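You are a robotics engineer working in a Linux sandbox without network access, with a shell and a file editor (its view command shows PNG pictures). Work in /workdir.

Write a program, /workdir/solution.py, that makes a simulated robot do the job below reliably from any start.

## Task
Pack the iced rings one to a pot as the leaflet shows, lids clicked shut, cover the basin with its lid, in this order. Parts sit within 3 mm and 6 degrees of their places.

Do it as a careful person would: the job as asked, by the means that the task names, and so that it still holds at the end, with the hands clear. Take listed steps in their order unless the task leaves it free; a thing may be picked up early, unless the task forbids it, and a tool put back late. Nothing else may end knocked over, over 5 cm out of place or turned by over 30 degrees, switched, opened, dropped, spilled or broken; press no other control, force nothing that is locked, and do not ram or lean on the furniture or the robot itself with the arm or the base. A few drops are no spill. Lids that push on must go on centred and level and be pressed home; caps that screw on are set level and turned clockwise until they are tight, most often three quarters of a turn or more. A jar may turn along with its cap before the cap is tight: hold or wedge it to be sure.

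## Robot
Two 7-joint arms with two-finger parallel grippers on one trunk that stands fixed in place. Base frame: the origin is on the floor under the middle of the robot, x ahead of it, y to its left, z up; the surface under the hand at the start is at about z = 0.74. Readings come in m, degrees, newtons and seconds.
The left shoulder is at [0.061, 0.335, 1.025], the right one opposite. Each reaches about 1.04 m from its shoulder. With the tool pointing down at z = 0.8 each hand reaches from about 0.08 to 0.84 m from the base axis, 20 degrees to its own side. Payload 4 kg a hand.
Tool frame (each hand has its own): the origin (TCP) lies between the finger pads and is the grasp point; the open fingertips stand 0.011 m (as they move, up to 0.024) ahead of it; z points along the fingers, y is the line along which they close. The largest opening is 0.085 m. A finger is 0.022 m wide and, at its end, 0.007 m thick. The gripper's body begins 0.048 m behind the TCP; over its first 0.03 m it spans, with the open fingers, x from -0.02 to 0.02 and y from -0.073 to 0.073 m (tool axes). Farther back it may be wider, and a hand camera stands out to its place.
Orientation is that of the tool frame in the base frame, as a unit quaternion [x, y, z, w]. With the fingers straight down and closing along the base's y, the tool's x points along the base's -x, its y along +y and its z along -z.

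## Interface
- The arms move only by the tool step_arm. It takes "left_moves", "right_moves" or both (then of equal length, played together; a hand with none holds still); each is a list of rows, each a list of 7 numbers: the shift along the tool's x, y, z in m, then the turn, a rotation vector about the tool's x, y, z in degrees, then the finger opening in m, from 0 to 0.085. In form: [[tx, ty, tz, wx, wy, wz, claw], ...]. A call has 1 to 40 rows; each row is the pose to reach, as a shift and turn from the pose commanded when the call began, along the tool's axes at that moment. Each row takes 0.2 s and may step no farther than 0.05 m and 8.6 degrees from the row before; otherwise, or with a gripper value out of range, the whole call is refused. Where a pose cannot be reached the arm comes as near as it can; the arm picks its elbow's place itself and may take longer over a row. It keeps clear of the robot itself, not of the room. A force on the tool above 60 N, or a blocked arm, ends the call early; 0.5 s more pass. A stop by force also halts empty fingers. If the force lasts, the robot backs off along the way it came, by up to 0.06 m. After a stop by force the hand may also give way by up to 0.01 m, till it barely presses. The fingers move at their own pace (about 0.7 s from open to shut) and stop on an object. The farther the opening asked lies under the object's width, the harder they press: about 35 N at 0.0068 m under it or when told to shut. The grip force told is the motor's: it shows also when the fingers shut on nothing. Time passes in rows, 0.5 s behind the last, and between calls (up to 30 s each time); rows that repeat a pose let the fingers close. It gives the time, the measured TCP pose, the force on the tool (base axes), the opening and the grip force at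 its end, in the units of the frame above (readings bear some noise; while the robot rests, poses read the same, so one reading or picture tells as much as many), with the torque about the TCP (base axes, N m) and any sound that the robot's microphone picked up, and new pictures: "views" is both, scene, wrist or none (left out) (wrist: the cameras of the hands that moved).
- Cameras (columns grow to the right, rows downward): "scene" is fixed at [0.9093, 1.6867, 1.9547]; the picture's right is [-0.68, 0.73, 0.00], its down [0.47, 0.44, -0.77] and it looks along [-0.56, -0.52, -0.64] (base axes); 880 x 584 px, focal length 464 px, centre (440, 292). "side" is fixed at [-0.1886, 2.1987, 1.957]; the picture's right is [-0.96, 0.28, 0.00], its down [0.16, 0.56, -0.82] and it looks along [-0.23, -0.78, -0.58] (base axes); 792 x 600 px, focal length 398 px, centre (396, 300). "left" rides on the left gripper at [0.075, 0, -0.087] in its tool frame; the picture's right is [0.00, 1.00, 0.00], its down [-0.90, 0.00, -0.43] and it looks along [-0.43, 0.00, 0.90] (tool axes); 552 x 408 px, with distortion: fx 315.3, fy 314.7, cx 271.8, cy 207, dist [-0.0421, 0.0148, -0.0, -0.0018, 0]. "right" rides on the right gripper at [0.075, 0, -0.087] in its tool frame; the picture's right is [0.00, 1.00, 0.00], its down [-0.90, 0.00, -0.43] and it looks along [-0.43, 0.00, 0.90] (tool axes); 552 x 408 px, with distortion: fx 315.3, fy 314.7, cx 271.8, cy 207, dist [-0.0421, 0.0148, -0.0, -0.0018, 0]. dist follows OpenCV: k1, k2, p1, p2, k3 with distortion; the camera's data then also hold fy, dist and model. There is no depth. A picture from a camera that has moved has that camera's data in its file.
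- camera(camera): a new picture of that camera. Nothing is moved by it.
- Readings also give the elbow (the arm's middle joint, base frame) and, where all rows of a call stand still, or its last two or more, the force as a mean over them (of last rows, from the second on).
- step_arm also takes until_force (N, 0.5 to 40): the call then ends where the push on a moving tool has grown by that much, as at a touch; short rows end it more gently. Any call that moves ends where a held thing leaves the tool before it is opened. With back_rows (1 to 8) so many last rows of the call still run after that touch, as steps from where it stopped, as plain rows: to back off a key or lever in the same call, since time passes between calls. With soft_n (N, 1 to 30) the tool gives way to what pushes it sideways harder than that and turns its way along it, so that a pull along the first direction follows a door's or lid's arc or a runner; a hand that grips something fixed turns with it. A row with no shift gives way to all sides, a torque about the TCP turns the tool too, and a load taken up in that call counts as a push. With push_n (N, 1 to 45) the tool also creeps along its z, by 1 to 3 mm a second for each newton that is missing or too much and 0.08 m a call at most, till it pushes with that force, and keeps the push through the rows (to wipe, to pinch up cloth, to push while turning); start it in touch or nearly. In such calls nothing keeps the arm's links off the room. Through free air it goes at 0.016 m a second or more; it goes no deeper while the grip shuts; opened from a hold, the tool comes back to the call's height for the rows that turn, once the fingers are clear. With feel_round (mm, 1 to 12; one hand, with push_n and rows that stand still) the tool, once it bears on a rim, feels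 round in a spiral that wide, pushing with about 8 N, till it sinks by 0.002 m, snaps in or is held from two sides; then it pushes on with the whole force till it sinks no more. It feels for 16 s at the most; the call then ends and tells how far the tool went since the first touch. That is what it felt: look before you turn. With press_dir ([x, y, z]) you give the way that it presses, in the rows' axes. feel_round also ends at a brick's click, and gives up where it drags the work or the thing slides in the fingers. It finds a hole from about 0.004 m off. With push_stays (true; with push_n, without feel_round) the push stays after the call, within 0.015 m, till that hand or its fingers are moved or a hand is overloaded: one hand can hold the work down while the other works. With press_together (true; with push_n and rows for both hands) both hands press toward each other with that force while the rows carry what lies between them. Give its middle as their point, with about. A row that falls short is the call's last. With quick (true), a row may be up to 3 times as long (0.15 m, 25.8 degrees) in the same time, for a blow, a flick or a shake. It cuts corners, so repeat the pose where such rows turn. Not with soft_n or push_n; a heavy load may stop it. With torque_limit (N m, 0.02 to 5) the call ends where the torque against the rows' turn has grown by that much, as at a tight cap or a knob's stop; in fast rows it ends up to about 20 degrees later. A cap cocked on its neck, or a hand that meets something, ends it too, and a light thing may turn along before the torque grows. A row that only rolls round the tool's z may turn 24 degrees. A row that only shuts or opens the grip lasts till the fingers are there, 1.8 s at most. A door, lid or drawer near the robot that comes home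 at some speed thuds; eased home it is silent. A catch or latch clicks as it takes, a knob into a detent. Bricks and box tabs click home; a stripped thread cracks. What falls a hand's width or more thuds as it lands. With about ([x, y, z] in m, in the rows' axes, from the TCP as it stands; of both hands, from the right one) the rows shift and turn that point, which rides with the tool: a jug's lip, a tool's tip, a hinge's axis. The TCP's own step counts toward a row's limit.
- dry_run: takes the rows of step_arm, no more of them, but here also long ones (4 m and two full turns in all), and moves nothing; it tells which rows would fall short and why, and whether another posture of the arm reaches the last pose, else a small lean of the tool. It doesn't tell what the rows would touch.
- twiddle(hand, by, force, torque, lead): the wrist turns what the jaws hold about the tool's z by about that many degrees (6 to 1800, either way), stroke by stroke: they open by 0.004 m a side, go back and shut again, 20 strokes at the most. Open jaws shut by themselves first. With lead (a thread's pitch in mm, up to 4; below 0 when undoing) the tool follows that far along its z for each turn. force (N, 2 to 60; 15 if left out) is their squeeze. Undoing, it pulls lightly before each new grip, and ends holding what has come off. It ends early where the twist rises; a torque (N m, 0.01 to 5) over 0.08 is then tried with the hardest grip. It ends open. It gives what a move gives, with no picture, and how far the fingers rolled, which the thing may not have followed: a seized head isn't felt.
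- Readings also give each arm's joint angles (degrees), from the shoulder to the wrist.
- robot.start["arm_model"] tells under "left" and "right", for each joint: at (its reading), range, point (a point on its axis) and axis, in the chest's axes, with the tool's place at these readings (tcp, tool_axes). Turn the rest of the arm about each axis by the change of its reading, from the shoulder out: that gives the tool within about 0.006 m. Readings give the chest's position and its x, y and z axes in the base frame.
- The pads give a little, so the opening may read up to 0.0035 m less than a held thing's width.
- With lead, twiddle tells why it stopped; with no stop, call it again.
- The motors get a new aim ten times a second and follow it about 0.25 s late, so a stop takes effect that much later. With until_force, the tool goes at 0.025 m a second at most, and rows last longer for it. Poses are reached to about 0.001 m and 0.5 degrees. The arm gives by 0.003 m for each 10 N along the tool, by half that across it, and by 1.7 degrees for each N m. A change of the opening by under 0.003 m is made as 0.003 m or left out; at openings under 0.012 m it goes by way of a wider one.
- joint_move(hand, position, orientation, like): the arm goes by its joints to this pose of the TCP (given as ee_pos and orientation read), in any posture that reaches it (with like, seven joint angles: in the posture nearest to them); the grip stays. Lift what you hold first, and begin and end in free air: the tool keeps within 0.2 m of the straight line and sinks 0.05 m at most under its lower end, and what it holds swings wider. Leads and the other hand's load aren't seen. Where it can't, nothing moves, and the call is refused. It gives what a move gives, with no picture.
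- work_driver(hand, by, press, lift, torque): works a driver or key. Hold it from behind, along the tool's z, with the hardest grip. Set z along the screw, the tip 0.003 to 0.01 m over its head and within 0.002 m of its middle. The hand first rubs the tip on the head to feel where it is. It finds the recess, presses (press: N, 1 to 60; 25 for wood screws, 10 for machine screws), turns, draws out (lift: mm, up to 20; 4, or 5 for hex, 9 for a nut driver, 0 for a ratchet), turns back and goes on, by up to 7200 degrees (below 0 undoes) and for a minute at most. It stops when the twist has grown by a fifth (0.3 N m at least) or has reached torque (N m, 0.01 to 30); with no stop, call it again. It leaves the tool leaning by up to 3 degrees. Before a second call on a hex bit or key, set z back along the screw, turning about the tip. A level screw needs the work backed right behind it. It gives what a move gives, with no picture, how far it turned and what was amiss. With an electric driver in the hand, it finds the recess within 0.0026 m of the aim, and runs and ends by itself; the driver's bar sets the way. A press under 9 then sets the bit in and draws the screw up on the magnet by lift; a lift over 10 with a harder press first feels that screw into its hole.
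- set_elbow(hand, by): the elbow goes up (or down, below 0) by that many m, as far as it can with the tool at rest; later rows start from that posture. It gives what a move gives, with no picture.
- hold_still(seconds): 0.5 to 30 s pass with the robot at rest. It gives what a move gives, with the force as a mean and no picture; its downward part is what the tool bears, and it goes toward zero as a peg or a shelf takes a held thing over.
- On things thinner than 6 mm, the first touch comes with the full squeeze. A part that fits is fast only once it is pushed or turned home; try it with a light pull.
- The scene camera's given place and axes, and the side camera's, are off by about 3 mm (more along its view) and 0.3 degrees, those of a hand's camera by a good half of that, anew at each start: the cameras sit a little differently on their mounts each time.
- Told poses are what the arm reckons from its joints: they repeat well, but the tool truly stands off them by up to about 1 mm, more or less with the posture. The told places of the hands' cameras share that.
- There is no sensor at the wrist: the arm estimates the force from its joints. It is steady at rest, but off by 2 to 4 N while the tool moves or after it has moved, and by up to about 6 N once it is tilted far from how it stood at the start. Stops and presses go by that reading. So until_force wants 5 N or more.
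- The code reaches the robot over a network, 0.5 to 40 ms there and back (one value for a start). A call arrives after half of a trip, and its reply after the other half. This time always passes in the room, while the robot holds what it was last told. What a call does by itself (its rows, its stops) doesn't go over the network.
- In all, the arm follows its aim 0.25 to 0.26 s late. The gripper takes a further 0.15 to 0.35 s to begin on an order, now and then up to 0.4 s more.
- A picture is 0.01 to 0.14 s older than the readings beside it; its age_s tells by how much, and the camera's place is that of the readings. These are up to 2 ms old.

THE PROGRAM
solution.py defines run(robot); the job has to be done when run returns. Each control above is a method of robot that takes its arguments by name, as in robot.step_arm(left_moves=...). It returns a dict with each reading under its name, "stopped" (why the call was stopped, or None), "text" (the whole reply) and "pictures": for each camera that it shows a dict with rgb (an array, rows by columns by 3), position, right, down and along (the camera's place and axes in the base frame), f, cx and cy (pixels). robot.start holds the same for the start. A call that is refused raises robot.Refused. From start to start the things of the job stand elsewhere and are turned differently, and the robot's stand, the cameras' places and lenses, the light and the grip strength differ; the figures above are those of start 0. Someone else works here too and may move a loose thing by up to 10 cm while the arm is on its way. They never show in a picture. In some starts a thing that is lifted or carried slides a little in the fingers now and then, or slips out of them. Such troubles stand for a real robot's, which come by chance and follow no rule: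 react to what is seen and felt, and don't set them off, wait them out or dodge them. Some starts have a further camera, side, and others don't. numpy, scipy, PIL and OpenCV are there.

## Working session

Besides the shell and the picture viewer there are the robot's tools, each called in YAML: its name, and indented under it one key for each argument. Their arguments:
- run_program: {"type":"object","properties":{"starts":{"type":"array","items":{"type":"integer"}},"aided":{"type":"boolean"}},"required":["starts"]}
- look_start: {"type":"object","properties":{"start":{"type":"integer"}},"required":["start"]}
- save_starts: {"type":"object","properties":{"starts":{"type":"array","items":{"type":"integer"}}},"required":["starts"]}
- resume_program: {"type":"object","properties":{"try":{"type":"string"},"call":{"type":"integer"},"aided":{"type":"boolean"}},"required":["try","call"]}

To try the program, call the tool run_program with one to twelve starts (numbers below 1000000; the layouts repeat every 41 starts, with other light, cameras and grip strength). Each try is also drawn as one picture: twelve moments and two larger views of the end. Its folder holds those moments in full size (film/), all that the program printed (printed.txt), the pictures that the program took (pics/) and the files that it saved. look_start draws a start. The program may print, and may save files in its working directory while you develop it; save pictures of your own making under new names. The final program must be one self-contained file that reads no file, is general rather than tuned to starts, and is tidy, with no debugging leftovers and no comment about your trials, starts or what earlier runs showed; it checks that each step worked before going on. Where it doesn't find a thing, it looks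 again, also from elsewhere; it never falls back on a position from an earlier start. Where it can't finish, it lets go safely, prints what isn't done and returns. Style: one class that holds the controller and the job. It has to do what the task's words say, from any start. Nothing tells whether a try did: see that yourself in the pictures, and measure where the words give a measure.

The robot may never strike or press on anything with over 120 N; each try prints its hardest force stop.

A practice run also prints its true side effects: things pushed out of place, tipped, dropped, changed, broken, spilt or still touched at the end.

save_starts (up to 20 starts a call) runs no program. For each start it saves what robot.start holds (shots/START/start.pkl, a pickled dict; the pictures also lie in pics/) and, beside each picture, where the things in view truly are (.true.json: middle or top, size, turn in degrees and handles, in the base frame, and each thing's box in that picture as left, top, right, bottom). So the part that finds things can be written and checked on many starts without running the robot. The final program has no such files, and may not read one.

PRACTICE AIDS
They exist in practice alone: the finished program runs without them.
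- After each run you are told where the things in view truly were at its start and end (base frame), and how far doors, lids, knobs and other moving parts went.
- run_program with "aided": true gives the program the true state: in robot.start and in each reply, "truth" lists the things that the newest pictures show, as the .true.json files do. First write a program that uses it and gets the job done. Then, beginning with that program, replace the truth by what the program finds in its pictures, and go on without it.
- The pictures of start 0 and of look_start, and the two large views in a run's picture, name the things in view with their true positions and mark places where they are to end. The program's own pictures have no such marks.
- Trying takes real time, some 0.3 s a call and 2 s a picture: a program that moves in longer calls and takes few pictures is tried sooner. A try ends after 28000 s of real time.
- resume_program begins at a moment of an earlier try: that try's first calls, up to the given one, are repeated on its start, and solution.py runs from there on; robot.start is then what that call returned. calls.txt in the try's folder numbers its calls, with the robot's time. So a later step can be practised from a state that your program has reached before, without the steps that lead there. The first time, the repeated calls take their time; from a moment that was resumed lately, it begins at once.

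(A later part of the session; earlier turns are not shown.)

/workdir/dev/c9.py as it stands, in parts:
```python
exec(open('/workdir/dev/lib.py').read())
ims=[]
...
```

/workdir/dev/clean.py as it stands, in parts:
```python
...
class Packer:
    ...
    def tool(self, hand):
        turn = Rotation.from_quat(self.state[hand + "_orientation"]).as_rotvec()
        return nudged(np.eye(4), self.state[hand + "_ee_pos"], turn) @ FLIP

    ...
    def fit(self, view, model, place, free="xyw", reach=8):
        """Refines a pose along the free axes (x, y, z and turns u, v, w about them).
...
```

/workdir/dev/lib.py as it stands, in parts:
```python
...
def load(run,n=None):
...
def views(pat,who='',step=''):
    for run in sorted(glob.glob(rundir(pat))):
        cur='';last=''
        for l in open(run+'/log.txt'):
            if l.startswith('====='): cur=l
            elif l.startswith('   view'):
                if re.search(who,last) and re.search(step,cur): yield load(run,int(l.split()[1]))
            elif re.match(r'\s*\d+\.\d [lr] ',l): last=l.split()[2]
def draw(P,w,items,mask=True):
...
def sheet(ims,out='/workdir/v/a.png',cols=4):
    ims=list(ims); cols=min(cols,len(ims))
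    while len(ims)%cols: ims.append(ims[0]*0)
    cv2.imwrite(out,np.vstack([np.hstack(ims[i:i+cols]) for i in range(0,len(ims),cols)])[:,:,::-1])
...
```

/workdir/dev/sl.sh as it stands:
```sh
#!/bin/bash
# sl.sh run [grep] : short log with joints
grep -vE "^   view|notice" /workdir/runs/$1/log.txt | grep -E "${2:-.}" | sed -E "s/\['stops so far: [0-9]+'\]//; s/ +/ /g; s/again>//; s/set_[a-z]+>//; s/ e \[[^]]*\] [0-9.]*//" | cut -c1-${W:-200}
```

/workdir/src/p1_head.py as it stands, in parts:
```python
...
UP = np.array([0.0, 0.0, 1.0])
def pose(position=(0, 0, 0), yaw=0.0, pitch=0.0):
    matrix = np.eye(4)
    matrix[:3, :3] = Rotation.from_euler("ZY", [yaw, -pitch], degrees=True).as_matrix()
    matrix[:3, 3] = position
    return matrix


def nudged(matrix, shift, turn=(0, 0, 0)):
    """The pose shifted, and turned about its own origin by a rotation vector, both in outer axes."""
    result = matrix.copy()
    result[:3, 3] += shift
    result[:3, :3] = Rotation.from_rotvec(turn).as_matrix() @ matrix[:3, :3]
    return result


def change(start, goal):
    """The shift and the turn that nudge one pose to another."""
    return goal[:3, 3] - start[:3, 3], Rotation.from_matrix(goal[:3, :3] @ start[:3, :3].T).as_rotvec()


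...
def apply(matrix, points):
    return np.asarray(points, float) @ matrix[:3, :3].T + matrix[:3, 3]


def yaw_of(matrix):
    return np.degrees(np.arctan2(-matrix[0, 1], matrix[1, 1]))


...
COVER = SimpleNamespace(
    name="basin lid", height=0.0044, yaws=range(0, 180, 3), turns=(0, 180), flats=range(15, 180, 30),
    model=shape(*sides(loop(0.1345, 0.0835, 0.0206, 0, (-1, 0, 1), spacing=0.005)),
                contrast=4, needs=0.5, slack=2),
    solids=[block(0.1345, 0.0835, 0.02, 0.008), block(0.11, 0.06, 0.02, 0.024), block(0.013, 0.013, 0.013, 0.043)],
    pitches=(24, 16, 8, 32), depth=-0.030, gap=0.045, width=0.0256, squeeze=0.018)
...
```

```bash
cd /workdir && W=175 dev/sl.sh 034_start36 "DROP|!!!!|plan|=====|fit (KNOB|BASIN)|SCAN.* 0\.[3-9]" | head -120
```

```text
===== cover the basin 0
 fit BASIN spot ok sup 1.00 sh 1.00 [0.6489 0.4174 0.7967] y35.3 d [-0.1 -0.4 0.3] 
 plan left basin lid [0.56 0.085] yaw 15 pitch 24 clear 20.0 tilt 0 spin -90 z 0.744 t 0.1
DROP basin lid [0.6 0.232 0.822]
!!!! RuntimeError('the load has left the fingers')
 SCAN 6 knob 0.45 [0.602 0.22 0.824] tilt 9 off 12 t 9
 plan left basin lid [0.596 0.223] yaw -42 pitch 15 clear 20.0 tilt 9 spin -117 z 0.784 t 0.0
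 fit BASIN spot ok sup 1.00 sh 1.00 [0.6495 0.4183 0.7968] y35.2 d [0.5 0.9 0.4] 
 plan left basin lid [0.56 0.084] yaw -72 pitch 24 clear 20.0 tilt 0 spin -87 z 0.744 t 0.1
 fit BASIN still_there ok sup 1.00 sh 0.33 [0.6493 0.4182 0.7964] y35.1 d [-0.2 -0.1 0. ] 
!!!! RuntimeError('the left hand fell short')
 fit BASIN spot ok sup 1.00 sh 1.00 [0.6492 0.4184 0.7967] y35.2 d [-0.2 0.2 0.3] 
 plan left basin lid [0.562 0.085] yaw -73 pitch 16 clear 20.0 tilt 0 spin -88 z 0.744 t 0.1
 fit BASIN still_there ok sup 1.00 sh 0.26 [0.6487 0.4185 0.7964] y35.2 d [-0.5 0.1 0. ] 
 fit BASIN covered ok sup 1.00 sh 1.00 [0.6496 0.4181 0.7964] y35.3 d [ 0.9 -0.4 0. ] 
 fit KNOB covered ok sup 0.85 sh 1.00 [0.6521 0.418 0.7954] y35.2 d [ 3.5 -0.6 0. ] 
===== cover the basin 194
 SCAN 32 knob 0.38 [0.652 0.418 0.839] tilt 8 off 3 t 11
 SCAN 35 knob 0.32 [0.652 0.419 0.839] tilt 13 off 87 t 9
 SCAN 38 knob 0.28 [0.651 0.419 0.841] tilt 18 off 88 t 10
 SCAN 41 knob 0.34 [0.651 0.419 0.839] tilt 15 off 91 t 10
 SCAN 44 knob 0.27 [0.651 0.418 0.84 ] tilt 9 off 92 t 10
 SCAN 47 knob 0.30 [0.651 0.417 0.841] tilt 8 off 90 t 10
 SCAN 50 knob 0.32 [0.651 0.42 0.833] tilt 21 off 90 t 11
 SCAN 53 knob 0.01 [0.466 0.042 0.836] tilt 32 off 105 t 10
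 SCAN 56 knob 0.02 [0.593 0.226 0.825] tilt 40 off 154 t 12
 SCAN 59 knob 0.12 [0.607 0.276 0.792] tilt 32 off 114 t 12
 SCAN 62 knob 0.14 [0.587 0.283 0.804] tilt 40 off 139 t 10
 SCAN 65 knob 0.01 [0.53 0.21 0.845] tilt 23 off 138 t 11
 SCAN 68 knob 0.00 [0.381 0.002 0.836] tilt 40 off 136 t 10
 SCAN 71 knob 0.00 [ 0.471 -0.042 0.804] tilt 26 off 144 t 12
 plan left basin lid [0.652 0.412] yaw -36 pitch 28 clear 20.0 tilt 8 spin -140 z 0.798 t 0.1
 fit BASIN spot ok sup 1.00 sh 1.00 [0.6497 0.418 0.7966] y35.5 d [-0.5 0.9 0.2] 
 plan left basin lid [0.562 0.083] yaw 16 pitch 24 clear 20.0 tilt 0 spin -89 z 0.744 t 0.1
DROP basin lid [0.616 0.288 0.822]
!!!! RuntimeError('the load has left the fingers')
 SCAN 81 knob 0.44 [0.619 0.271 0.83 ] tilt 28 off 17 t 11
 plan left basin lid [0.61 0.288] yaw -30 pitch 1 clear 18.0 tilt 28 spin -129 z 0.793 t 0.1
 fit BASIN spot ok sup 1.00 sh 1.00 [0.6497 0.4179 0.7966] y35.5 d [ 0.1 -0.1 0.2] 
 plan left basin lid [0.561 0.084] yaw -70 pitch 16 clear 20.0 tilt 0 spin -85 z 0.744 t 0.1
 fit BASIN still_there ok sup 1.00 sh 0.26 [0.6489 0.4181 0.7964] y35.5 d [-0.8 0.2 0. ] 
 fit BASIN covered ok sup 1.00 sh 1.00 [0.6504 0.4162 0.7964] y35.8 d [ 1.5 -1.9 0. ] 
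 fit KNOB covered ok sup 0.92 sh 1.00 [0.6527 0.415 0.7954] y35.5 d [ 3.8 -3.1 0. ] 
===== cover the basin 641
 SCAN 97 knob 0.39 [0.652 0.415 0.838] tilt 9 off 5 t 9
 SCAN 100 knob 0.32 [0.652 0.416 0.838] tilt 14 off 87 t 9
 SCAN 103 knob 0.27 [0.654 0.415 0.838] tilt 25 off 91 t 9
 SCAN 106 knob 0.38 [0.652 0.415 0.838] tilt 14 off 94 t 10
 SCAN 109 knob 0.28 [0.653 0.415 0.836] tilt 11 off 94 t 11
 SCAN 112 knob 0.30 [0.652 0.415 0.839] tilt 8 off 89 t 12
 SCAN 115 knob 0.31 [0.652 0.416 0.836] tilt 20 off 87 t 11
 SCAN 118 knob 0.02 [0.543 0.228 0.843] tilt 40 off 146 t 12
 SCAN 121 knob 0.00 [0.64 0.182 0.843] tilt 26 off 99 t 11
 SCAN 124 knob 0.13 [0.591 0.267 0.797] tilt 35 off 107 t 9
 SCAN 127 knob 0.13 [0.567 0.284 0.829] tilt 40 off 133 t 10
 SCAN 130 knob 0.01 [0.515 0.211 0.841] tilt 40 off 135 t 12
 SCAN 133 knob 0.01 [ 0.437 -0.033 0.822] tilt 24 off 88 t 11
 SCAN 136 knob 0.00 [ 0.45 -0.016 0.811] tilt 26 off 158 t 12
 plan left basin lid [0.646 0.414] yaw -30 pitch 17 clear 20.0 tilt 9 spin -135 z 0.798 t 0.1
 fit BASIN spot ok sup 1.00 sh 1.00 [0.6504 0.4162 0.7963] y35.8 d [ 0. 1. -0.1] 
 plan left basin lid [0.562 0.083] yaw 10 pitch 24 clear 20.0 tilt 0 spin -95 z 0.744 t 0.1
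DROP basin lid [0.626 0.322 0.822]
!!!! RuntimeError('the load has left the fingers')
 SCAN 146 knob 0.40 [0.634 0.291 0.83 ] tilt 21 off 32 t 10
 SCAN 149 knob 0.44 [0.635 0.292 0.831] tilt 24 off 0 t 10
 plan left basin lid [0.631 0.308] yaw -38 pitch -2 clear 18.1 tilt 24 spin -138 z 0.794 t 0.1
 fit BASIN spot ok sup 1.00 sh 1.00 [0.6504 0.4163 0.7966] y35.8 d [0. 0.1 0.2] 
 plan left basin lid [0.563 0.082] yaw 9 pitch 24 clear 20.0 tilt 0 spin -96 z 0.744 t 0.1
 fit BASIN still_there ok sup 1.00 sh 0.47 [0.6499 0.416 0.7964] y35.8 d [-0.6 -0.3 0. ] 
 fit BASIN covered ok sup 1.00 sh 1.00 [0.6501 0.4163 0.7964] y35.8 d [0.3 0.3 0. ] 
 fit KNOB covered ok sup 0.92 sh 1.00 [0.6501 0.4168 0.7954] y35.8 d [0.2 0.8 0. ] 
===== cover the basin 1103
 SCAN 164 knob 0.40 [0.65 0.417 0.838] tilt 14 off 1 t 10
 SCAN 167 knob 0.31 [0.649 0.416 0.836] tilt 16 off 91 t 9
 SCAN 170 knob 0.27 [0.65 0.418 0.841] tilt 18 off 88 t 9
 SCAN 173 knob 0.36 [0.649 0.417 0.84 ] tilt 12 off 89 t 10
 SCAN 176 knob 0.30 [0.649 0.416 0.839] tilt 12 off 89 t 10
 SCAN 179 knob 0.28 [0.649 0.416 0.84 ] tilt 10 off 90 t 9
 SCAN 182 knob 0.30 [0.649 0.418 0.835] tilt 21 off 92 t 12
 SCAN 185 knob 0.03 [0.573 0.246 0.808] tilt 39 off 164 t 12
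 SCAN 188 knob 0.00 [0.643 0.123 0.839] tilt 32 off 42 t 9
 SCAN 191 knob 0.13 [0.597 0.261 0.835] tilt 25 off 102 t 12
 SCAN 194 knob 0.13 [0.601 0.265 0.811] tilt 39 off 134 t 10
 SCAN 197 knob 0.00 [0.496 0.205 0.848] tilt 10 off 125 t 11
 SCAN 200 knob 0.00 [0.386 0.007 0.84 ] tilt 24 off 132 t 13
 SCAN 203 knob 0.00 [ 0.473 -0.01 0.839] tilt 33 off 136 t 12
 plan left basin lid [0.644 0.424] yaw -36 pitch 10 clear 20.0 tilt 14 spin -141 z 0.798 t 0.1
 fit BASIN spot ok sup 1.00 sh 1.00 [0.6503 0.4165 0.7967] y35.8 d [0.5 0.5 0.3] 
 plan left basin lid [0.563 0.083] yaw 9 pitch 24 clear 20.0 tilt 0 spin -96 z 0.744 t 0.1
DROP basin lid [0.634 0.353 0.822]
!!!! RuntimeError('the load has left the fingers')
 SCAN 213 knob 0.44 [0.634 0.354 0.846] tilt 8 off 1 t 10
 plan left basin lid [0.633 0.348] yaw -29 pitch 26 clear 20.0 tilt 8 spin -133 z 0.805 t 0.1
 fit BASIN spot ok sup 1.00 sh 1.00 [0.6502 0.4161 0.7967] y35.8 d [-0.1 1.1 0.3] 
 plan left basin lid [0.563 0.082] yaw 10 pitch 24 clear 20.0 tilt 0 spin -95 z 0.744 t 0.1
 fit BASIN still_there ok sup 1.00 sh 0.46 [0.6502 0.416 0.7964] y35.8 d [-0. -0.1 0. ] 
 fit BASIN covered ok sup 1.00 sh 1.00 [0.6501 0.4165 0.7964] y35.8 d [-0.1 0.5 0. ] 
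 fit KNOB covered ok sup 0.94 sh 1.00 [0.6501 0.4165 0.7954] y35.8 d [-0. 0.5 0. ] 
===== cover the basin 1522
 SCAN 228 knob 0.40 [0.65 0.416 0.839] tilt 13 off 0 t 13
 SCAN 231 knob 0.34 [0.65 0.416 0.838] tilt 13 off 90 t 11
 SCAN 234 knob 0.27 [0.65 0.417 0.838] tilt 22 off 89 t 12
 SCAN 237 knob 0.35 [0.65 0.417 0.838] tilt 14 off 89 t 12
 SCAN 240 knob 0.29 [0.65 0.416 0.84 ] tilt 9 off 89 t 11
 SCAN 243 knob 0.30 [0.649 0.416 0.84 ] tilt 8 off 89 t 13
 SCAN 246 knob 0.31 [0.65 0.417 0.835] tilt 20 off 91 t 10
 SCAN 249 knob 0.01 [0.454 0.012 0.794] tilt 37 off 130 t 12
 SCAN 252 knob 0.00 [0.637 0.178 0.842] tilt 32 off 97 t 11
 SCAN 255 knob 0.14 [0.591 0.28 0.798] tilt 40 off 121 t 9
 SCAN 258 knob 0.14 [0.568 0.285 0.827] tilt 39 off 134 t 12
 SCAN 261 knob 0.00 [0.497 0.203 0.848] tilt 7 off 123 t 10
 SCAN 264 knob 0.00 [ 0.484 -0.033 0.827] tilt 21 off 51 t 12
 SCAN 267 knob 0.01 [ 0.48 -0.034 0.823] tilt 40 off 134 t 12
 plan left basin lid [0.643 0.422] yaw -32 pitch 11 clear 20.0 tilt 13 spin -137 z 0.799 t 0.1
 fit BASIN spot ok sup 1.00 sh 1.00 [0.6505 0.4165 0.7965] y35.8 d [0.3 0.5 0.1] 
 plan left basin lid [0.564 0.082] yaw 6 pitch 24 clear 20.0 tilt 0 spin -99 z 0.744 t 0.1
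DROP basin lid [0.622 0.304 0.822]
!!!! RuntimeError('the load has left the fingers')
 SCAN 277 knob 0.43 [0.626 0.285 0.834] tilt 20 off 20 t 11
 SCAN 280 knob 0.47 [0.626 0.285 0.833] tilt 21 off 0 t 9
```

```bash
cd /workdir && for r in runs/02[2-5]_*; do echo "$(basename $r) $(W=175 dev/sl.sh $(basename $r) "plan left basin|plan right basin|fit (KNOB|BASIN) (see_knob|covered|set_cover)" | sed -E 's/plan (left|right) basin lid/\1/; s/clear.*//; s/fit //; s/sh [0-9.]* //' | tr '\n' ' ')"; done | cut -c1-260
```

```text
022_start13  left [ 0.458 -0.014] yaw -30 pitch 24  
022_start14  left [0.409 0.086] yaw -45 pitch 24  
022_start15 
022_start16  left [0.511 0.085] yaw -75 pitch 24  
022_start17  left [0.46 0.036] yaw -15 pitch 24  
022_start18  left [0.558 0.035] yaw -45 pitch 24  
022_start19  left [ 0.509 -0.065] yaw -60 pitch 24  
022_start20  left [ 0.56 -0.015] yaw -45 pitch 24  
022_start21  left [0.408 0.035] yaw -60 pitch 24  
022_start22 
023_start24 
023_start25 
023_start26 
023_start27 
023_start28 
023_start29 
024_start30  left [0.409 0.084] yaw -15 pitch 24   BASIN see_knob ok sup 1.00 [0.5421 0.392 0.7964] y89.8 d [-0.1 -0.7 0. ]  
024_start31  left [0.559 0.035] yaw 15 pitch 24   BASIN see_knob ok sup 1.00 [0.661 0.4057 0.7964] y41.2 d [0.6 0.2 0. ]  
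024_start32 
024_start33 
024_start34 
024_start35  left [0.507 0.036] yaw -15 pitch 24   BASIN see_knob ok sup 1.00 [0.6319 0.4249 0.7964] y81.6 d [-0.1 0.1 0. ]  
025_start36  left [0.56 0.085] yaw 15 pitch 24   BASIN see_knob ok sup 1.00 [0.6487 0.4179 0.7964] y35.3 d [0.1 0.4 0. ]  
025_start37  left [ 0.407 -0.015] yaw -30 pitch 24   BASIN see_knob ok sup 1.00 [0.5446 0.3641 0.7964] y107.9 d [-0.3 -0.3 0. ]   left [ 0.408 -0.014] yaw -30 pitch 24   BASIN see_knob ok sup 1.00 [0.5446 0.3646 0.7964] y107.9 d [-0.2 0.4 0. ]  
025_start38  left [0.46 0.086] yaw -15 pitch 24   BASIN see_knob ok sup 1.00 [0.5358 0.4433 0.7964] y111.6 d [-0.4 0.4 0. ]  
025_start39  left [ 0.458 -0.016] yaw -15 pitch 24   BASIN see_knob ok sup 1.00 [0.5514 0.3355 0.7964] y64.4 d [-0.2 -0.2 0. ]  
025_start54  left [ 0.458 -0.015] yaw -30 pitch 24   BASIN see_knob ok sup 1.00 [0.5549 0.3228 0.7964] y97.5 d [0.1 0.4 0. ]  
025_start55  left [0.409 0.085] yaw -45 pitch 24   BASIN see_knob ok sup 1.00 [0.4354 0.4556 0.7964] y4.4 d [0.4 0.7 0. ]   left [0.406 0.374] yaw 34 pitch 8   BASIN see_knob ok sup 1.00 [0.4352 0.4557 0.7964] y4.4 d [0.3 0.9 0. ]   left [0.41 0.085] yaw -60 p
025_start56  left [0.558 0.085] yaw 15 pitch 24   BASIN see_knob ok sup 1.00 [0.6659 0.4584 0.7964] y59.3 d [0.5 0.2 0. ]  
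025_start57  left [0.51 0.084] yaw -75 pitch 24   BASIN see_knob ok sup 1.00 [0.5815 0.4227 0.7964] y38.2 d [0.2 0. 0. ]   left [0.511 0.084] yaw 15 pitch 24   BASIN see_knob ok sup 1.00 [0.5818 0.4228 0.7964] y38.2 d [-0.2 -0.2 0. ]  
025_start58  left [0.458 0.035] yaw -15 pitch 24   BASIN see_knob ok sup 1.00 [0.6103 0.3759 0.7964] y94.6 d [-0.1 -0.1 0. ]  
025_start59  left [0.558 0.035] yaw -45 pitch 24   BASIN see_knob ok sup 1.00 [0.6456 0.368 0.7964] y164.0 d [0.2 0.3 0. ]   left [0.559 0.035] yaw -45 pitch 24   BASIN see_knob ok sup 1.00 [0.6456 0.368 0.7964] y164.1 d [0.2 0.2 0. ]  
025_start60  left [ 0.508 -0.065] yaw -75 pitch 24   BASIN see_knob ok sup 1.00 [0.6868 0.3255 0.7964] y2.5 d [0.1 0.5 0. ]  
025_start61  left [ 0.56 -0.015] yaw -45 pitch 24   BASIN see_knob ok sup 1.00 [0.6523 0.3676 0.7964] y151.8 d [ 0. -0.2 0. ]  
```

```bash
cd /workdir && W=220 dev/sl.sh 034_start36 | awk '/plan left basin lid \[0.561 0.084\] yaw -70/{f=1} f{print; n++} n>32{exit}'
```

```text
 plan left basin lid [0.561 0.084] yaw -70 pitch 16 clear 20.0 tilt 0 spin -85 z 0.744 t 0.1
1727.4 l travel n18 p [0.5608 0.0857 0.9206] y-70 pi16 F [-1.0, 1.0, 0.8] w 0.0447 0.0 q [-11 44 -54 86 30 54 24] ey 0.39 
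 fit COVER still_there ok sup 1.00 sh 0.79 [0.5612 0.0832 0.7444] y94.8 d [-0. -0.7 0. ] 
1734.0 l take>lower n29 p [0.5604 0.0855 0.825 ] y-70 pi16 F [-1.4, 0.7, 3.3] w 0.0447 0.0 q [ -8 51 -48 92 37 41 21] ey 0.38 
 fit COVER take ok sup 1.00 sh 0.46 [0.5613 0.0831 0.7444] y94.9 d [ 0.2 -0.1 0. ] 
1736.8 l take>seize>lower n11 p [0.5606 0.0853 0.8003] y-70 pi16 F [-1.0, 0.5, 3.1] w 0.0447 0.0 q [ -7 53 -46 93 38 38 20] ey 0.38 
1739.1 l take>seize n3 p [0.5607 0.0852 0.8007] y-70 pi16 F [-0.3, 0.3, 4.9] w 0.0255 43.8 q [ -7 53 -45 93 38 38 19] ey 0.38 
1747.2 l travel n38 p [0.6486 0.4152 0.8787] y51 pi16 F [-1.5, 1.2, 2.3] w 0.0255 44.1 q [ -5 40 -5 82 20 49 -61] ey 0.36 
1750.5 l peer_past>travel n13 p [0.6483 0.3152 0.8982] y51 pi16 F [1.3, 4.4, 2.6] w 0.0255 44.2 q [ 5 40 -5 80 21 55 -71] ey 0.31 
 fit BASIN still_there ok sup 1.00 sh 0.26 [0.6489 0.4181 0.7964] y35.5 d [-0.8 0.2 0. ] 
1753.9 l lower_cover>travel n14 p [0.6482 0.4164 0.9614] y51 pi16 F [-0.3, 1.6, 0.8] w 0.0255 43.9 q [ -6 35 -6 75 18 60 -57] ey 0.36 
 fit COVER lower_cover ok sup 0.87 sh 0.40 [0.6465 0.4153 0.9052] y35.4 d [-3. -2.8 0.1] 
1761.2 l lower_cover>lower n32 p [0.651 0.4187 0.8599] y51 pi16 F [1.3, 1.5, 3.6] w 0.0255 43.8 q [ -5 42 -5 83 21 46 -62] ey 0.36 
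1763.7 l lower_cover>lower n14 p [0.6515 0.4193 0.8555] y51 pi16 F [1.6, 2.0, 2.9] w 0.0255 44.0 q [ -5 42 -4 84 21 45 -62] ey 0.36 ["stopped in row 10 (left hand): the force on the tool changed by as much as was asked; 
1766.8 l lower_cover>travel n13 p [0.6501 0.419 0.9611] y51 pi16 F [-0.2, 2.1, 0.3] w 0.0255 44.3 q [ -6 36 -6 75 18 61 -56] ey 0.36 
 fit COVER lower_cover ok sup 0.94 sh 0.38 [0.65 0.4215 0.9044] y35.3 d [ 1.6 3.6 -0.5] 
1774.1 l lower_cover>lower n32 p [0.6511 0.4142 0.86 ] y51 pi15 F [-0.2, 3.8, 1.6] w 0.0255 43.4 q [ -4 44 -4 80 21 51 -62] ey 0.35 
1777.5 l lower_cover>lower n14 p [0.6518 0.4135 0.8534] y51 pi16 F [-1.9, 3.6, 7.0] w 0.0255 44.1 q [ -3 44 -4 81 21 49 -63] ey 0.35 
1779.7 l release n3 p [0.652 0.4133 0.8533] y51 pi15 F [-0.8, 2.0, -0.6] w 0.0455 0.1 q [ -4 44 -4 81 21 49 -63] ey 0.35 
1781.7 l release>rise n7 p [0.6519 0.4134 0.8929] y51 pi16 F [-1.1, 3.5, -0.9] w 0.0455 0.0 q [ -3 41 -4 77 20 55 -61] ey 0.35 
1785.2 l covered>overlook>travel n15 p [0.5906 0.4184 1.0506] y-0 pi24 F [0.3, 1.8, 2.0] w 0.0853 0.1 q [-33 18 -28 91 6 49 5] ey 0.41 
 fit BASIN covered ok sup 1.00 sh 1.00 [0.6504 0.4162 0.7964] y35.8 d [ 1.5 -1.9 0. ] 
 fit KNOB covered ok sup 0.92 sh 1.00 [0.6527 0.415 0.7954] y35.5 d [ 3.8 -3.1 0. ] 
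===== cover the basin 641
1787.9 l park>travel n10 p [0.4592 0.4007 1.0897] y-0 pi10 F [2.2, 0.8, 2.9] w 0.0853 0.0 q [-36 7 -28 92 2 71 9] ey 0.36 
 unfold right [ 18 7 1 92 3 72 -17] [ 18 7 1 92 3 72 -17] 0.7 None
 unfold left [-36 7 -28 92 2 71 9] [-16 6 -4 93 -2 72 12] 2.0 None
1794.5 l retrieve_cover>overlook>travel n17 p [0.4911 0.0836 1.064 ] y0 pi25 F [0.9, 1.9, 3.1] w 0.0853 0.0 q [ 22 13 -21 95 26 56 -54] ey 0.3 
 fit COVER spot NO sup 0.00 sh 1.00 [0.6017 0.091 0.7641] y89.9 d [-5.9 -5.8 19.7] 
 fit COVER spot NO sup 0.00 sh 1.00 [0.6081 0.0543 0.748 ] y89.9 d [-1. 19.1 3.6] 
 fit COVER spot NO sup 0.00 sh 1.00 [0.6055 0.0884 0.7547] y89.9 d [-2.1 21.7 10.3] 
1799.5 l retrieve_cover>trace>sight>overlook>travel n18 p [0.5878 0.4093 1.0087] y8 pi25 F [-0.8, 3.0, 2.1] w 0.0853 0.0 q [-17 17 -11 99 6 39 -4] ey 0.37 
1802.8 l retrieve_cover>trace>sight>overlook>travel n11 p [0.558 0.3589 0.9033] y33 pi45 F [0.5, 3.6, 3.4] w 0.0853 0.0 q [ 59 38 62 128 28 -4 -76] ey 0.11 
```

```bash
cd /workdir && for r in runs/025_* runs/024_start3[015] runs/026_* runs/027_*; do echo "== $(basename $r)"; W=135 dev/sl.sh $(basename $r) | awk '/===== cover the basin/{f=1} f' | grep -E "!!!!|plan|fit COVER lower_cover|fit BOARD see_knob|fit KNOB" | sed -E 's/plan (left|right) basin lid/\1/; s/clear.*//; s/fit //'; done | head -150
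```

```text
== 025_start36
 left [0.56 0.085] yaw 15 pitch 24 
== 025_start37
 left [ 0.407 -0.015] yaw -30 pitch 24 
!!!! RuntimeError('the basin lid does not sink into its seat')
 left [ 0.408 -0.014] yaw -30 pitch 24 
== 025_start38
 left [0.46 0.086] yaw -15 pitch 24 
== 025_start39
 left [ 0.458 -0.016] yaw -15 pitch 24 
== 025_start54
 left [ 0.458 -0.015] yaw -30 pitch 24 
== 025_start55
 left [0.409 0.085] yaw -45 pitch 24 
!!!! RuntimeError('the basin lid does not sink into its seat')
 left [0.406 0.374] yaw 34 pitch 8 
!!!! RuntimeError('the basin lid is not where it was')
 left [0.41 0.085] yaw -60 pitch 16 
== 025_start56
 left [0.558 0.085] yaw 15 pitch 24 
== 025_start57
 left [0.51 0.084] yaw -75 pitch 24 
!!!! RuntimeError('the basin lid does not sink into its seat')
 left [0.511 0.084] yaw 15 pitch 24 
== 025_start58
 left [0.458 0.035] yaw -15 pitch 24 
== 025_start59
 left [0.558 0.035] yaw -45 pitch 24 
!!!! RuntimeError('the basin lid does not sink into its seat')
 left [0.559 0.035] yaw -45 pitch 24 
== 025_start60
 left [ 0.508 -0.065] yaw -75 pitch 24 
== 025_start61
 left [ 0.56 -0.015] yaw -45 pitch 24 
== 024_start30
 left [0.409 0.084] yaw -15 pitch 24 
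== 024_start31
 left [0.559 0.035] yaw 15 pitch 24 
== 024_start35
 left [0.507 0.036] yaw -15 pitch 24 
== 026_start32
 left [0.458 0.035] yaw -75 pitch 24 
!!!! RuntimeError('the basin lid does not sink into its seat')
 left [0.615 0.419] yaw 48 pitch 24 
!!!! RuntimeError('the basin lid is not where it was')
 left [0.615 0.421] yaw 18 pitch 24 
!!!! RuntimeError('the basin lid is not where it was')
 left [0.459 0.035] yaw -45 pitch 24 
!!!! RuntimeError('the basin lid does not sink into its seat')
 left [0.613 0.418] yaw 18 pitch 16 
!!!! RuntimeError('the basin lid is not where it was')
 left [0.459 0.035] yaw -45 pitch 16 
== 026_start36
 left [0.56 0.086] yaw 15 pitch 24 
!!!! RuntimeError('the basin lid does not sink into its seat')
 left [0.643 0.416] yaw -40 pitch 24 
!!!! RuntimeError('the basin lid is not where it was')
 left [0.645 0.416] yaw -40 pitch 24 
!!!! RuntimeError('the basin lid is not where it was')
 left [0.56 0.085] yaw 15 pitch 8 
== 026_start54
 left [ 0.459 -0.015] yaw -15 pitch 24 
== 026_start55
 left [0.409 0.085] yaw -45 pitch 24 
== 026_start56
 left [0.558 0.085] yaw 15 pitch 24 
== 026_start57
 left [0.51 0.084] yaw -75 pitch 24 
!!!! RuntimeError('the basin lid does not sink into its seat')
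 left [0.577 0.422] yaw -37 pitch 24 
!!!! RuntimeError('the basin lid is not where it was')
 left [0.575 0.422] yaw 53 pitch 24 
!!!! RuntimeError('the basin lid is not where it was')
 left [0.577 0.422] yaw 53 pitch 24 
!!!! RuntimeError('the basin lid is not where it was')
 left [0.577 0.424] yaw -37 pitch 24 
!!!! RuntimeError('the basin lid is not where it was')
 left [0.576 0.422] yaw -37 pitch 24 
!!!! RuntimeError('the basin lid is not where it was')
 left [0.577 0.422] yaw 53 pitch 24 
!!!! RuntimeError('the basin lid is not where it was')
 left [0.511 0.084] yaw -75 pitch 32 
!!!! RuntimeError('the basin lid is not where it was')
 left [0.576 0.423] yaw -7 pitch 8 
!!!! RuntimeError('the basin lid is not properly in the fingers')
== 026_start59
 left [0.559 0.035] yaw -45 pitch 24 
== 026_start61
 left [ 0.56 -0.015] yaw -45 pitch 24 
== 027_start32
 left [0.458 0.035] yaw -75 pitch 24 
 COVER lower_cover ok sup 0.82 sh 0.47 [0.6207 0.4205 0.9044] y3.1 d [-1.3 0.4 -0.7] 
== 027_start36
== 027_start57
 left [0.51 0.084] yaw -75 pitch 24 
 COVER lower_cover ok sup 1.00 sh 0.47 [0.5808 0.4221 0.9021] y38.1 d [ 0.1 -0.7 -2.9] 
== 027_start61
 left [ 0.56 -0.015] yaw -45 pitch 24 
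 COVER lower_cover ok sup 0.98 sh 0.55 [0.6519 0.3678 0.9055] y-28.4 d [-0. -0.3 -0. ] 
```

```bash
cd /workdir && cat > dev/t_cov.py <<'E'
exec(open('/workdir/dev/lib.py').read())
ims=[]
for pat in ('027_*','033_*','034_*'):
    for P,w in views(pat,'lower_cover'):
        T=w.tool@P.load.held
        s=P.fit(w,COVER.model,T,'xyzuvw',reach=24)
        k0=apply(inv(w.tool),apply(T,[0,0,.035])); k1=apply(inv(w.tool),apply(s.place,[0,0,.035]))
        sh,tu=change(T,s.place); R=pose(yaw=yaw_of(w.tool))[:3,:3]
        print(w.name[:12],f'flat {yaw_of(inv(T)@w.tool):.0f} sup {s.support:.2f} sh {s.shown:.2f} ov {s.overall:.2f} shift',(sh@R*1e3).round(1),'turn',np.degrees(tu@R).round(1),'knob',((k1-k0)*1e3).round(1))
        ims.append(draw(P,w,[(COVER.model,s.place)]))
sheet(ims[-9:],cols=3)
E
python3 dev/t_cov.py
```

```text
32/v063 cove flat 15 sup 0.82 sh 0.47 ov 0.43 shift [-1.1  0.8 -0.7] turn [-0.4  0.2 -0.3] knob [-1.2  1.  -0.2]
57/v063 cove flat 15 sup 1.00 sh 0.47 ov 0.47 shift [-0.5 -0.5 -2.9] turn [-0.3  0.1 -0.3] knob [-1.6 -0.4 -2.5]
61/v064 cove flat 45 sup 0.98 sh 0.55 ov 0.54 shift [-0.1 -0.2 -0. ] turn [-0.1 -0.1 -0.1] knob [-0.1 -0.2  0. ]
38/v017 cove flat 75 sup 1.00 sh 0.59 ov 0.59 shift [ 0.5 -0.5 -0.4] turn [0.1 0.1 0. ] knob [ 0.4 -0.5 -0.6]
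38/v042 cove flat 75 sup 1.00 sh 0.59 ov 0.59 shift [ 0.7 -0.6 -0.2] turn [-0.   0.1 -0.1] knob [ 0.6 -0.6 -0.5]
38/v076 cove flat 75 sup 1.00 sh 0.59 ov 0.59 shift [ 0.2 -0.5 -0.5] turn [ 0.1  0.2 -0. ] knob [ 0.1 -0.6 -0.6]
38/v096 cove flat 75 sup 1.00 sh 0.59 ov 0.59 shift [ 0.5 -0.6  0. ] turn [ 0.1 -0.  -0. ] knob [ 0.4 -0.6 -0.2]
38/v123 cove flat 75 sup 1.00 sh 0.59 ov 0.59 shift [ 0.4 -0.4  0.1] turn [-0.1  0.1  0.1] knob [ 0.4 -0.4 -0.1]
38/v143 cove flat 75 sup 1.00 sh 0.59 ov 0.59 shift [ 0.1 -0.4 -0.3] turn [ 0.1  0.1 -0.1] knob [ 0.1 -0.5 -0.3]
36/v017 cove flat 15 sup 0.97 sh 0.48 ov 0.48 shift [-0.  -0.5 -4.4] turn [-0.2 -0.  -0.1] knob [-1.9 -0.4 -4. ]
36/v026 cove flat 15 sup 0.84 sh 0.40 ov 0.35 shift [-3.7 -0.5  0.1] turn [ 0.5 -0.2 -0.1] knob [-3.7 -0.8  1.1]
36/v027 cove flat 15 sup 0.91 sh 0.38 ov 0.37 shift [ 1.8  5.9 -0.7] turn [-7.   0.6 -0. ] knob [ 1.8 10.1 -1.3]
36/v028 cove flat 15 sup 0.94 sh 0.40 ov 0.37 shift [ 0.2 -4.8 -0.6] turn [ 4.6 -0.  -0.4] knob [ 0.3 -7.7  0.2]
36/v092 cove flat 15 sup 0.87 sh 0.40 ov 0.35 shift [-4.1  0.6  0.1] turn [-0.1  0.   0.1] knob [-3.9  0.6  1.2]
36/v093 cove flat 15 sup 0.94 sh 0.38 ov 0.37 shift [ 3.8  1.  -0.5] turn [-2.8 -0.3 -0.1] knob [ 3.3  2.7 -1.5]
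36/v160 cove flat 105 sup 0.96 sh 0.60 ov 0.59 shift [ 0.9  0.1 -0.3] turn [ 0.2 -0.1  0.2] knob [ 0.7  0.  -0.6]
36/v224 cove flat 105 sup 1.00 sh 0.60 ov 0.60 shift [ 0.9 -0.1  0.1] turn [0.1 0.1 0.1] knob [ 0.9 -0.2 -0.3]
36/v291 cove flat 105 sup 1.00 sh 0.62 ov 0.62 shift [-0.2 -0.1 -5.7] turn [ 0.   0.3 -0.6] knob [-2.3 -0.1 -5.3]
36/v355 cove flat 105 sup 1.00 sh 0.62 ov 0.62 shift [ 0.5  0.  -4. ] turn [0.4 0.  0.2] knob [-1.2 -0.2 -3.8]
```

View /workdir/v/a.png

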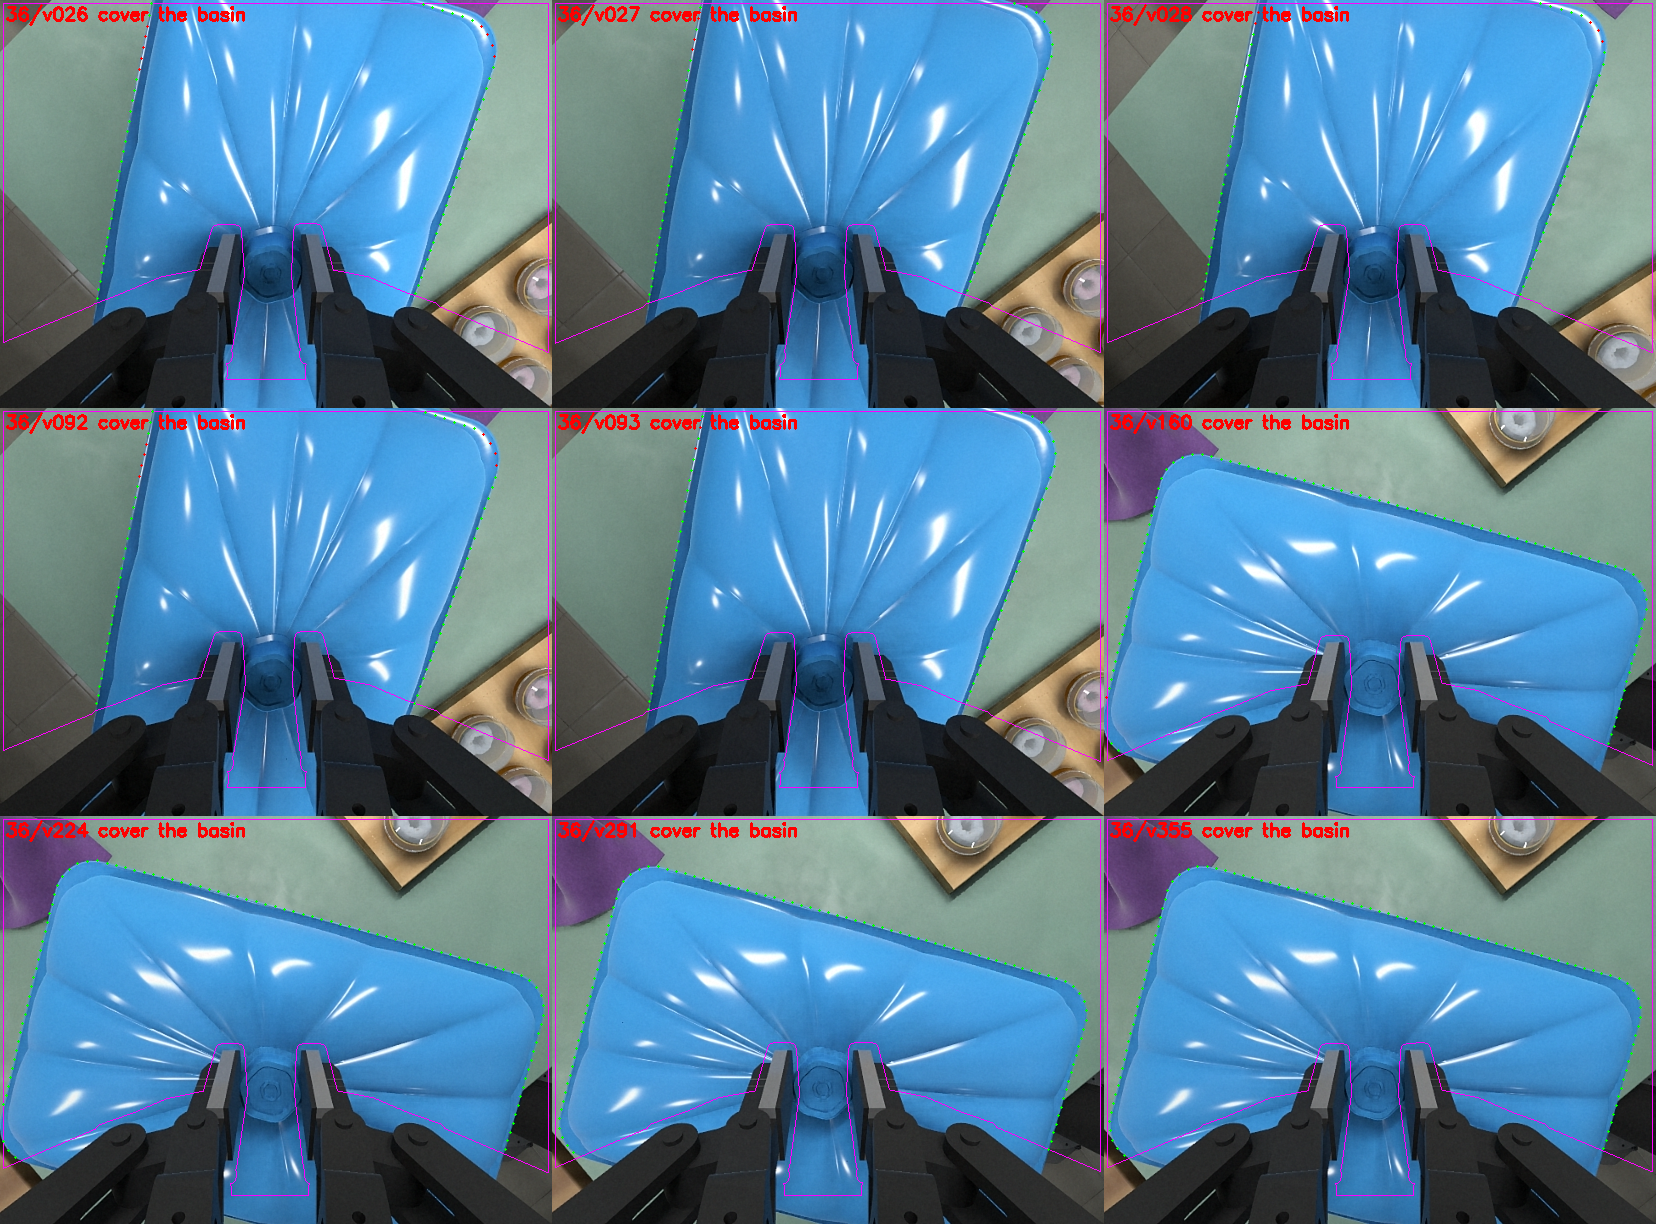

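```bash
cd /workdir && cat > dev/t_cov.py <<'E'
exec(open('/workdir/dev/lib.py').read())
ims=[]
for pat in ('027_*','033_*','034_*'):
    for P,w in views(pat,'lower_cover'):
        T=w.tool@P.load.held; out=''
        for free,reach in (('z',24),('z',14),('xyzw',14),('xyzuvw',24),('xyzuvw',8)):
            s=P.fit(w,COVER.model,T,free,reach=reach)
            sh,tu=change(T,s.place); R=pose(yaw=yaw_of(w.tool))[:3,:3]
            out+=f'| {s.overall/s.shown:.2f} {(sh@R*1e3).round(1)} {np.degrees(norm(tu)):.0f}'
        print(w.name[:8],f'{yaw_of(inv(T)@w.tool):.0f}',re.sub(' +',' ',out))
E
python3 dev/t_cov.py
```

```text
32/v063  15 | 0.71 [ 0. 0. -0.7] 0| 0.71 [ 0. 0. -0.7] 0| 0.92 [-1.3 0.5 -0.6] 0| 0.92 [-1.1 0.8 -0.7] 1| 0.92 [-1.2 0.8 -0.6] 1
57/v063  15 | 0.60 [ 0. 0. -4.] 0| 0.60 [ 0. 0. -4.] 0| 1.00 [-0.5 -0.8 -2.9] 0| 1.00 [-0.5 -0.5 -2.9] 0| 1.00 [-0.5 -0.5 -2.9] 0
61/v064  45 | 1.00 [0. 0. 0.3] 0| 1.00 [0. 0. 0.3] 0| 1.00 [-0. -0.4 0.1] 0| 0.99 [-0.1 -0.2 -0. ] 0| 0.99 [-0.1 -0.2 -0. ] 0
38/v017  75 | 1.00 [ 0. 0. -0.1] 0| 1.00 [ 0. 0. -0.1] 0| 1.00 [ 0.4 -0.2 -0.4] 0| 1.00 [ 0.5 -0.5 -0.4] 0| 1.00 [ 0.5 -0.5 -0.4] 0
38/v042  75 | 0.87 [0. 0. 0.8] 0| 0.87 [0. 0. 0.8] 0| 1.00 [ 0.6 -0.6 -0.2] 0| 1.00 [ 0.7 -0.6 -0.2] 0| 1.00 [ 0.7 -0.6 -0.2] 0
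38/v076  75 | 1.00 [ 0. 0. -0.4] 0| 1.00 [ 0. 0. -0.4] 0| 1.00 [ 0.1 -0.3 -0.5] 0| 1.00 [ 0.2 -0.5 -0.5] 0| 1.00 [ 0.2 -0.5 -0.5] 0
38/v096  75 | 0.98 [0. 0. 0.6] 0| 0.98 [0. 0. 0.6] 0| 0.99 [ 0.5 -0.4 0. ] 0| 1.00 [ 0.5 -0.6 0. ] 0| 1.00 [ 0.5 -0.6 0. ] 0
38/v123  75 | 0.96 [0. 0. 0.6] 0| 0.98 [0. 0. 0.6] 0| 1.00 [ 0.4 -0.5 0. ] 0| 1.00 [ 0.4 -0.4 0.1] 0| 1.00 [ 0.4 -0.4 0.1] 0
38/v143  75 | 1.00 [ 0. 0. -0.2] 0| 1.00 [ 0. 0. -0.2] 0| 1.00 [ 0. -0.2 -0.3] 0| 1.00 [ 0.1 -0.4 -0.3] 0| 1.00 [ 0.1 -0.4 -0.3] 0
36/v017  15 | 0.95 [ 0. 0. -4.] 0| 0.95 [ 0. 0. -4.] 0| 0.99 [ 0. -0.6 -4.3] 0| 0.99 [-0. -0.5 -4.4] 0| 0.99 [-0. -0.5 -4.4] 0
36/v026  15 | 0.46 [0. 0. 1.8] 0| 0.46 [0. 0. 1.8] 0| 0.91 [-3.7 -0.1 -0. ] 0| 0.86 [-3.7 -0.5 0.1] 1| 0.94 [-0.4 -0.4 -0.2] 1
36/v027  15 | 0.68 [0. 0. 0.5] 0| 0.68 [0. 0. 0.5] 0| 0.94 [ 6.1 -0.8 0.3] 0| 0.95 [ 1.8 5.9 -0.7] 7| 0.88 [ 0.9 -0.9 0.2] 2
36/v028  15 | 0.46 [ 0. 0. -1.4] 0| 0.46 [ 0. 0. -1.4] 0| 0.86 [-3. -0.2 0. ] 0| 0.92 [ 0.2 -4.8 -0.6] 5| 0.92 [ 0.2 -4.7 -0.6] 5
36/v092  15 | 0.92 [0. 0. 0.1] 0| 0.92 [0. 0. 0.1] 0| 0.92 [-0.6 -0.5 0.1] 0| 0.88 [-4.1 0.6 0.1] 0| 0.94 [-0.6 0. -0. ] 1
36/v093  15 | 0.82 [0. 0. 0.5] 0| 0.82 [0. 0. 0.5] 0| 0.98 [ 6.1 -1.8 0.4] 0| 0.97 [ 3.8 1. -0.5] 3| 0.91 [ 1.3 -2.1 0.3] 2
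36/v160  105 | 0.81 [0. 0. 1.] 0| 0.81 [0. 0. 1.] 0| 1.00 [ 1. 0.5 -0.3] 0| 0.99 [ 0.9 0.1 -0.3] 0| 0.99 [ 0.9 0.1 -0.3] 0
36/v224  105 | 1.00 [0. 0. 0.5] 0| 1.00 [0. 0. 0.5] 0| 1.00 [0.9 0.2 0. ] 0| 1.00 [ 0.9 -0.1 0.1] 0| 1.00 [ 0.9 -0.1 0.1] 0
36/v291  105 | 0.93 [ 0. 0. -5.7] 0| 0.93 [ 0. 0. -5.7] 0| 1.00 [-0.4 -0.1 -5.8] 1| 1.00 [-0.2 -0.1 -5.7] 1| 1.00 [-0.2 -0.1 -5.7] 1
36/v355  105 | 0.82 [ 0. 0. -3.] 0| 0.82 [ 0. 0. -3.] 0| 1.00 [ 0.6 0.7 -4. ] 0| 1.00 [ 0.5 0. -4. ] 0| 1.00 [ 0.5 0. -4. ] 0
```

```bash
cd /workdir && cat > dev/t_cov.py <<'E'
exec(open('/workdir/dev/lib.py').read())
ims=[]; last=None
for pat in ('027_*','033_*','034_*'):
    for P,w in views(pat,'lower_cover'):
        n=int(w.name[4:7])
        if not(last and n==last[0]+1): held=P.load.held
        last=(n,)
        T=w.tool@held; out=''
        for z in (0,.003,.006,.009):
            s=P.fit(w,COVER.model,nudged(T,-z*UP),'xyzuvw',reach=5)
            sh,tu=change(T,s.place); R=pose(yaw=yaw_of(w.tool))[:3,:3]
            out+=f'| {s.overall/s.shown:.2f} {s.support:.2f} {(sh@R*1e3).round(1)} {np.degrees(norm(tu)):.0f}'
        print(w.name[:8],f'{yaw_of(inv(T)@w.tool):.0f}',re.sub(' +',' ',out))
E
python3 dev/t_cov.py
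```

```text
32/v063  15 | 0.92 0.82 [-1.2 0.8 -0.6] 1| 0.92 0.82 [-1.2 0.8 -0.7] 1| 0.77 0.63 [ 2.9 -1.9 0.2] 4| 0.77 0.62 [-1.9 3.5 -5.8] 1
57/v063  15 | 1.00 1.00 [-0.5 -0.5 -2.9] 0| 1.00 1.00 [-0.5 -0.5 -2.9] 0| 1.00 1.00 [-0.5 -0.5 -2.9] 0| 0.71 0.25 [ 0.1 0.2 -7.5] 2
61/v064  15 | 0.04 0.03 [0. 0. 0.] 0| 0.04 0.00 [ 0. 0. -3.] 0| 0.05 0.03 [ 5.9 1.6 -8.7] 3| 0.01 0.00 [ 0. 0. -9.] 0
38/v017  75 | 1.00 1.00 [ 0.5 -0.5 -0.4] 0| 1.00 1.00 [ 0.5 -0.5 -0.4] 0| 0.77 0.39 [ 1.2 0.7 -3.8] 1| 0.21 0.10 [ -3.9 -10. -7.5] 4
38/v042  75 | 1.00 1.00 [ 0.7 -0.6 -0.2] 0| 1.00 1.00 [ 0.6 -0.6 -0.2] 0| 0.77 0.42 [ 0.7 2.8 -3.3] 0| 0.35 0.22 [-3.5 -1.5 -5.8] 1
38/v076  75 | 1.00 1.00 [ 0.2 -0.5 -0.5] 0| 1.00 1.00 [ 0.2 -0.5 -0.5] 0| 0.72 0.50 [ 3.3 -10.1 -5.9] 7| 0.70 0.42 [ 0.5 6.8 -5.5] 4
38/v096  75 | 1.00 1.00 [ 0.5 -0.6 -0. ] 0| 1.00 1.00 [ 0.5 -0.6 -0. ] 0| 0.65 0.26 [ 0.9 6.6 -4.8] 4| 0.34 0.22 [-3.6 -1. -5.8] 1
38/v123  75 | 1.00 1.00 [ 0.4 -0.4 0.1] 0| 1.00 1.00 [ 0.4 -0.4 0.1] 0| 0.67 0.33 [ 4.4 -10.4 -7.2] 6| 0.41 0.28 [-3.8 2.6 -5.4] 2
38/v143  75 | 1.00 1.00 [ 0.1 -0.4 -0.3] 0| 1.00 1.00 [ 0.1 -0.4 -0.3] 0| 0.65 0.26 [ 1. 4.3 -5.7] 2| 0.65 0.21 [ 0.5 7.2 -5.3] 4
36/v017  15 | 0.99 0.97 [-0. -0.5 -4.4] 0| 0.99 0.97 [-0. -0.5 -4.4] 0| 0.99 0.97 [-0. -0.5 -4.4] 0| 0.83 0.50 [-2.6 -3.2 -3.4] 5
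36/v026  15 | 0.94 0.87 [-0.4 -0.5 -0.2] 1| 0.91 0.93 [-3.4 -1.7 0.4] 2| 0.85 0.79 [-0.9 -0. -3.6] 1| 0.85 0.79 [-0.9 -0. -3.6] 1
36/v027  15 | 0.89 0.90 [-2.9 -0.6 0. ] 2| 0.89 0.90 [-2.8 -2.3 0.7] 4| 0.83 0.71 [-0.2 -0.4 -3.4] 3| 0.75 0.81 [-3.4 -1.5 -9.9] 2
36/v028  15 | 0.94 0.94 [-1.4 -0.8 -0.3] 1| 0.78 0.62 [-1.7 4. 0.5] 7| 0.84 0.74 [ 0.1 4.7 -4.1] 5| 0.64 0.00 [-12.5 1.9 -9.5] 2
36/v092  15 | 0.94 0.87 [-0.6 -0.1 -0. ] 1| 0.88 0.87 [-4.1 0.5 0.1] 0| 0.83 0.74 [-1.3 1.5 -3.9] 0| 0.83 0.74 [-1.3 1.5 -3.9] 0
36/v093  15 | 0.88 0.87 [-3. -0.6 0.1] 1| 0.80 0.61 [-0.5 -2.6 1. ] 3| 0.85 0.71 [-0. -0.4 -3.4] 2| 0.80 0.78 [-1.1 0.6 -3.8] 1
36/v160  105 | 0.99 0.96 [ 0.9 0.1 -0.3] 0| 0.99 0.96 [ 0.9 0.1 -0.3] 0| 0.73 0.23 [ 1.2 -2.9 -3.4] 0| 0.34 0.00 [ -1.5 7.1 -13.6] 2
36/v224  105 | 1.00 1.00 [ 0.9 -0.1 0.1] 0| 1.00 1.00 [ 0.9 -0.1 0.1] 0| 0.73 0.23 [ 1.8 -1.4 -3.5] 1| 0.31 0.00 [ -1.7 7.4 -12.9] 3
36/v291  105 | 0.81 0.00 [ 0.5 -0.3 -7.5] 1| 1.00 1.00 [-0.2 -0.1 -5.7] 1| 1.00 1.00 [-0.2 -0.1 -5.7] 1| 1.00 1.00 [-0.2 -0.1 -5.7] 1
36/v355  105 | 1.00 1.00 [ 0.5 0. -4. ] 0| 1.00 1.00 [ 0.5 0. -4. ] 0| 1.00 1.00 [ 0.5 0. -4. ] 0| 1.00 1.00 [ 0.5 0. -4. ] 0
```

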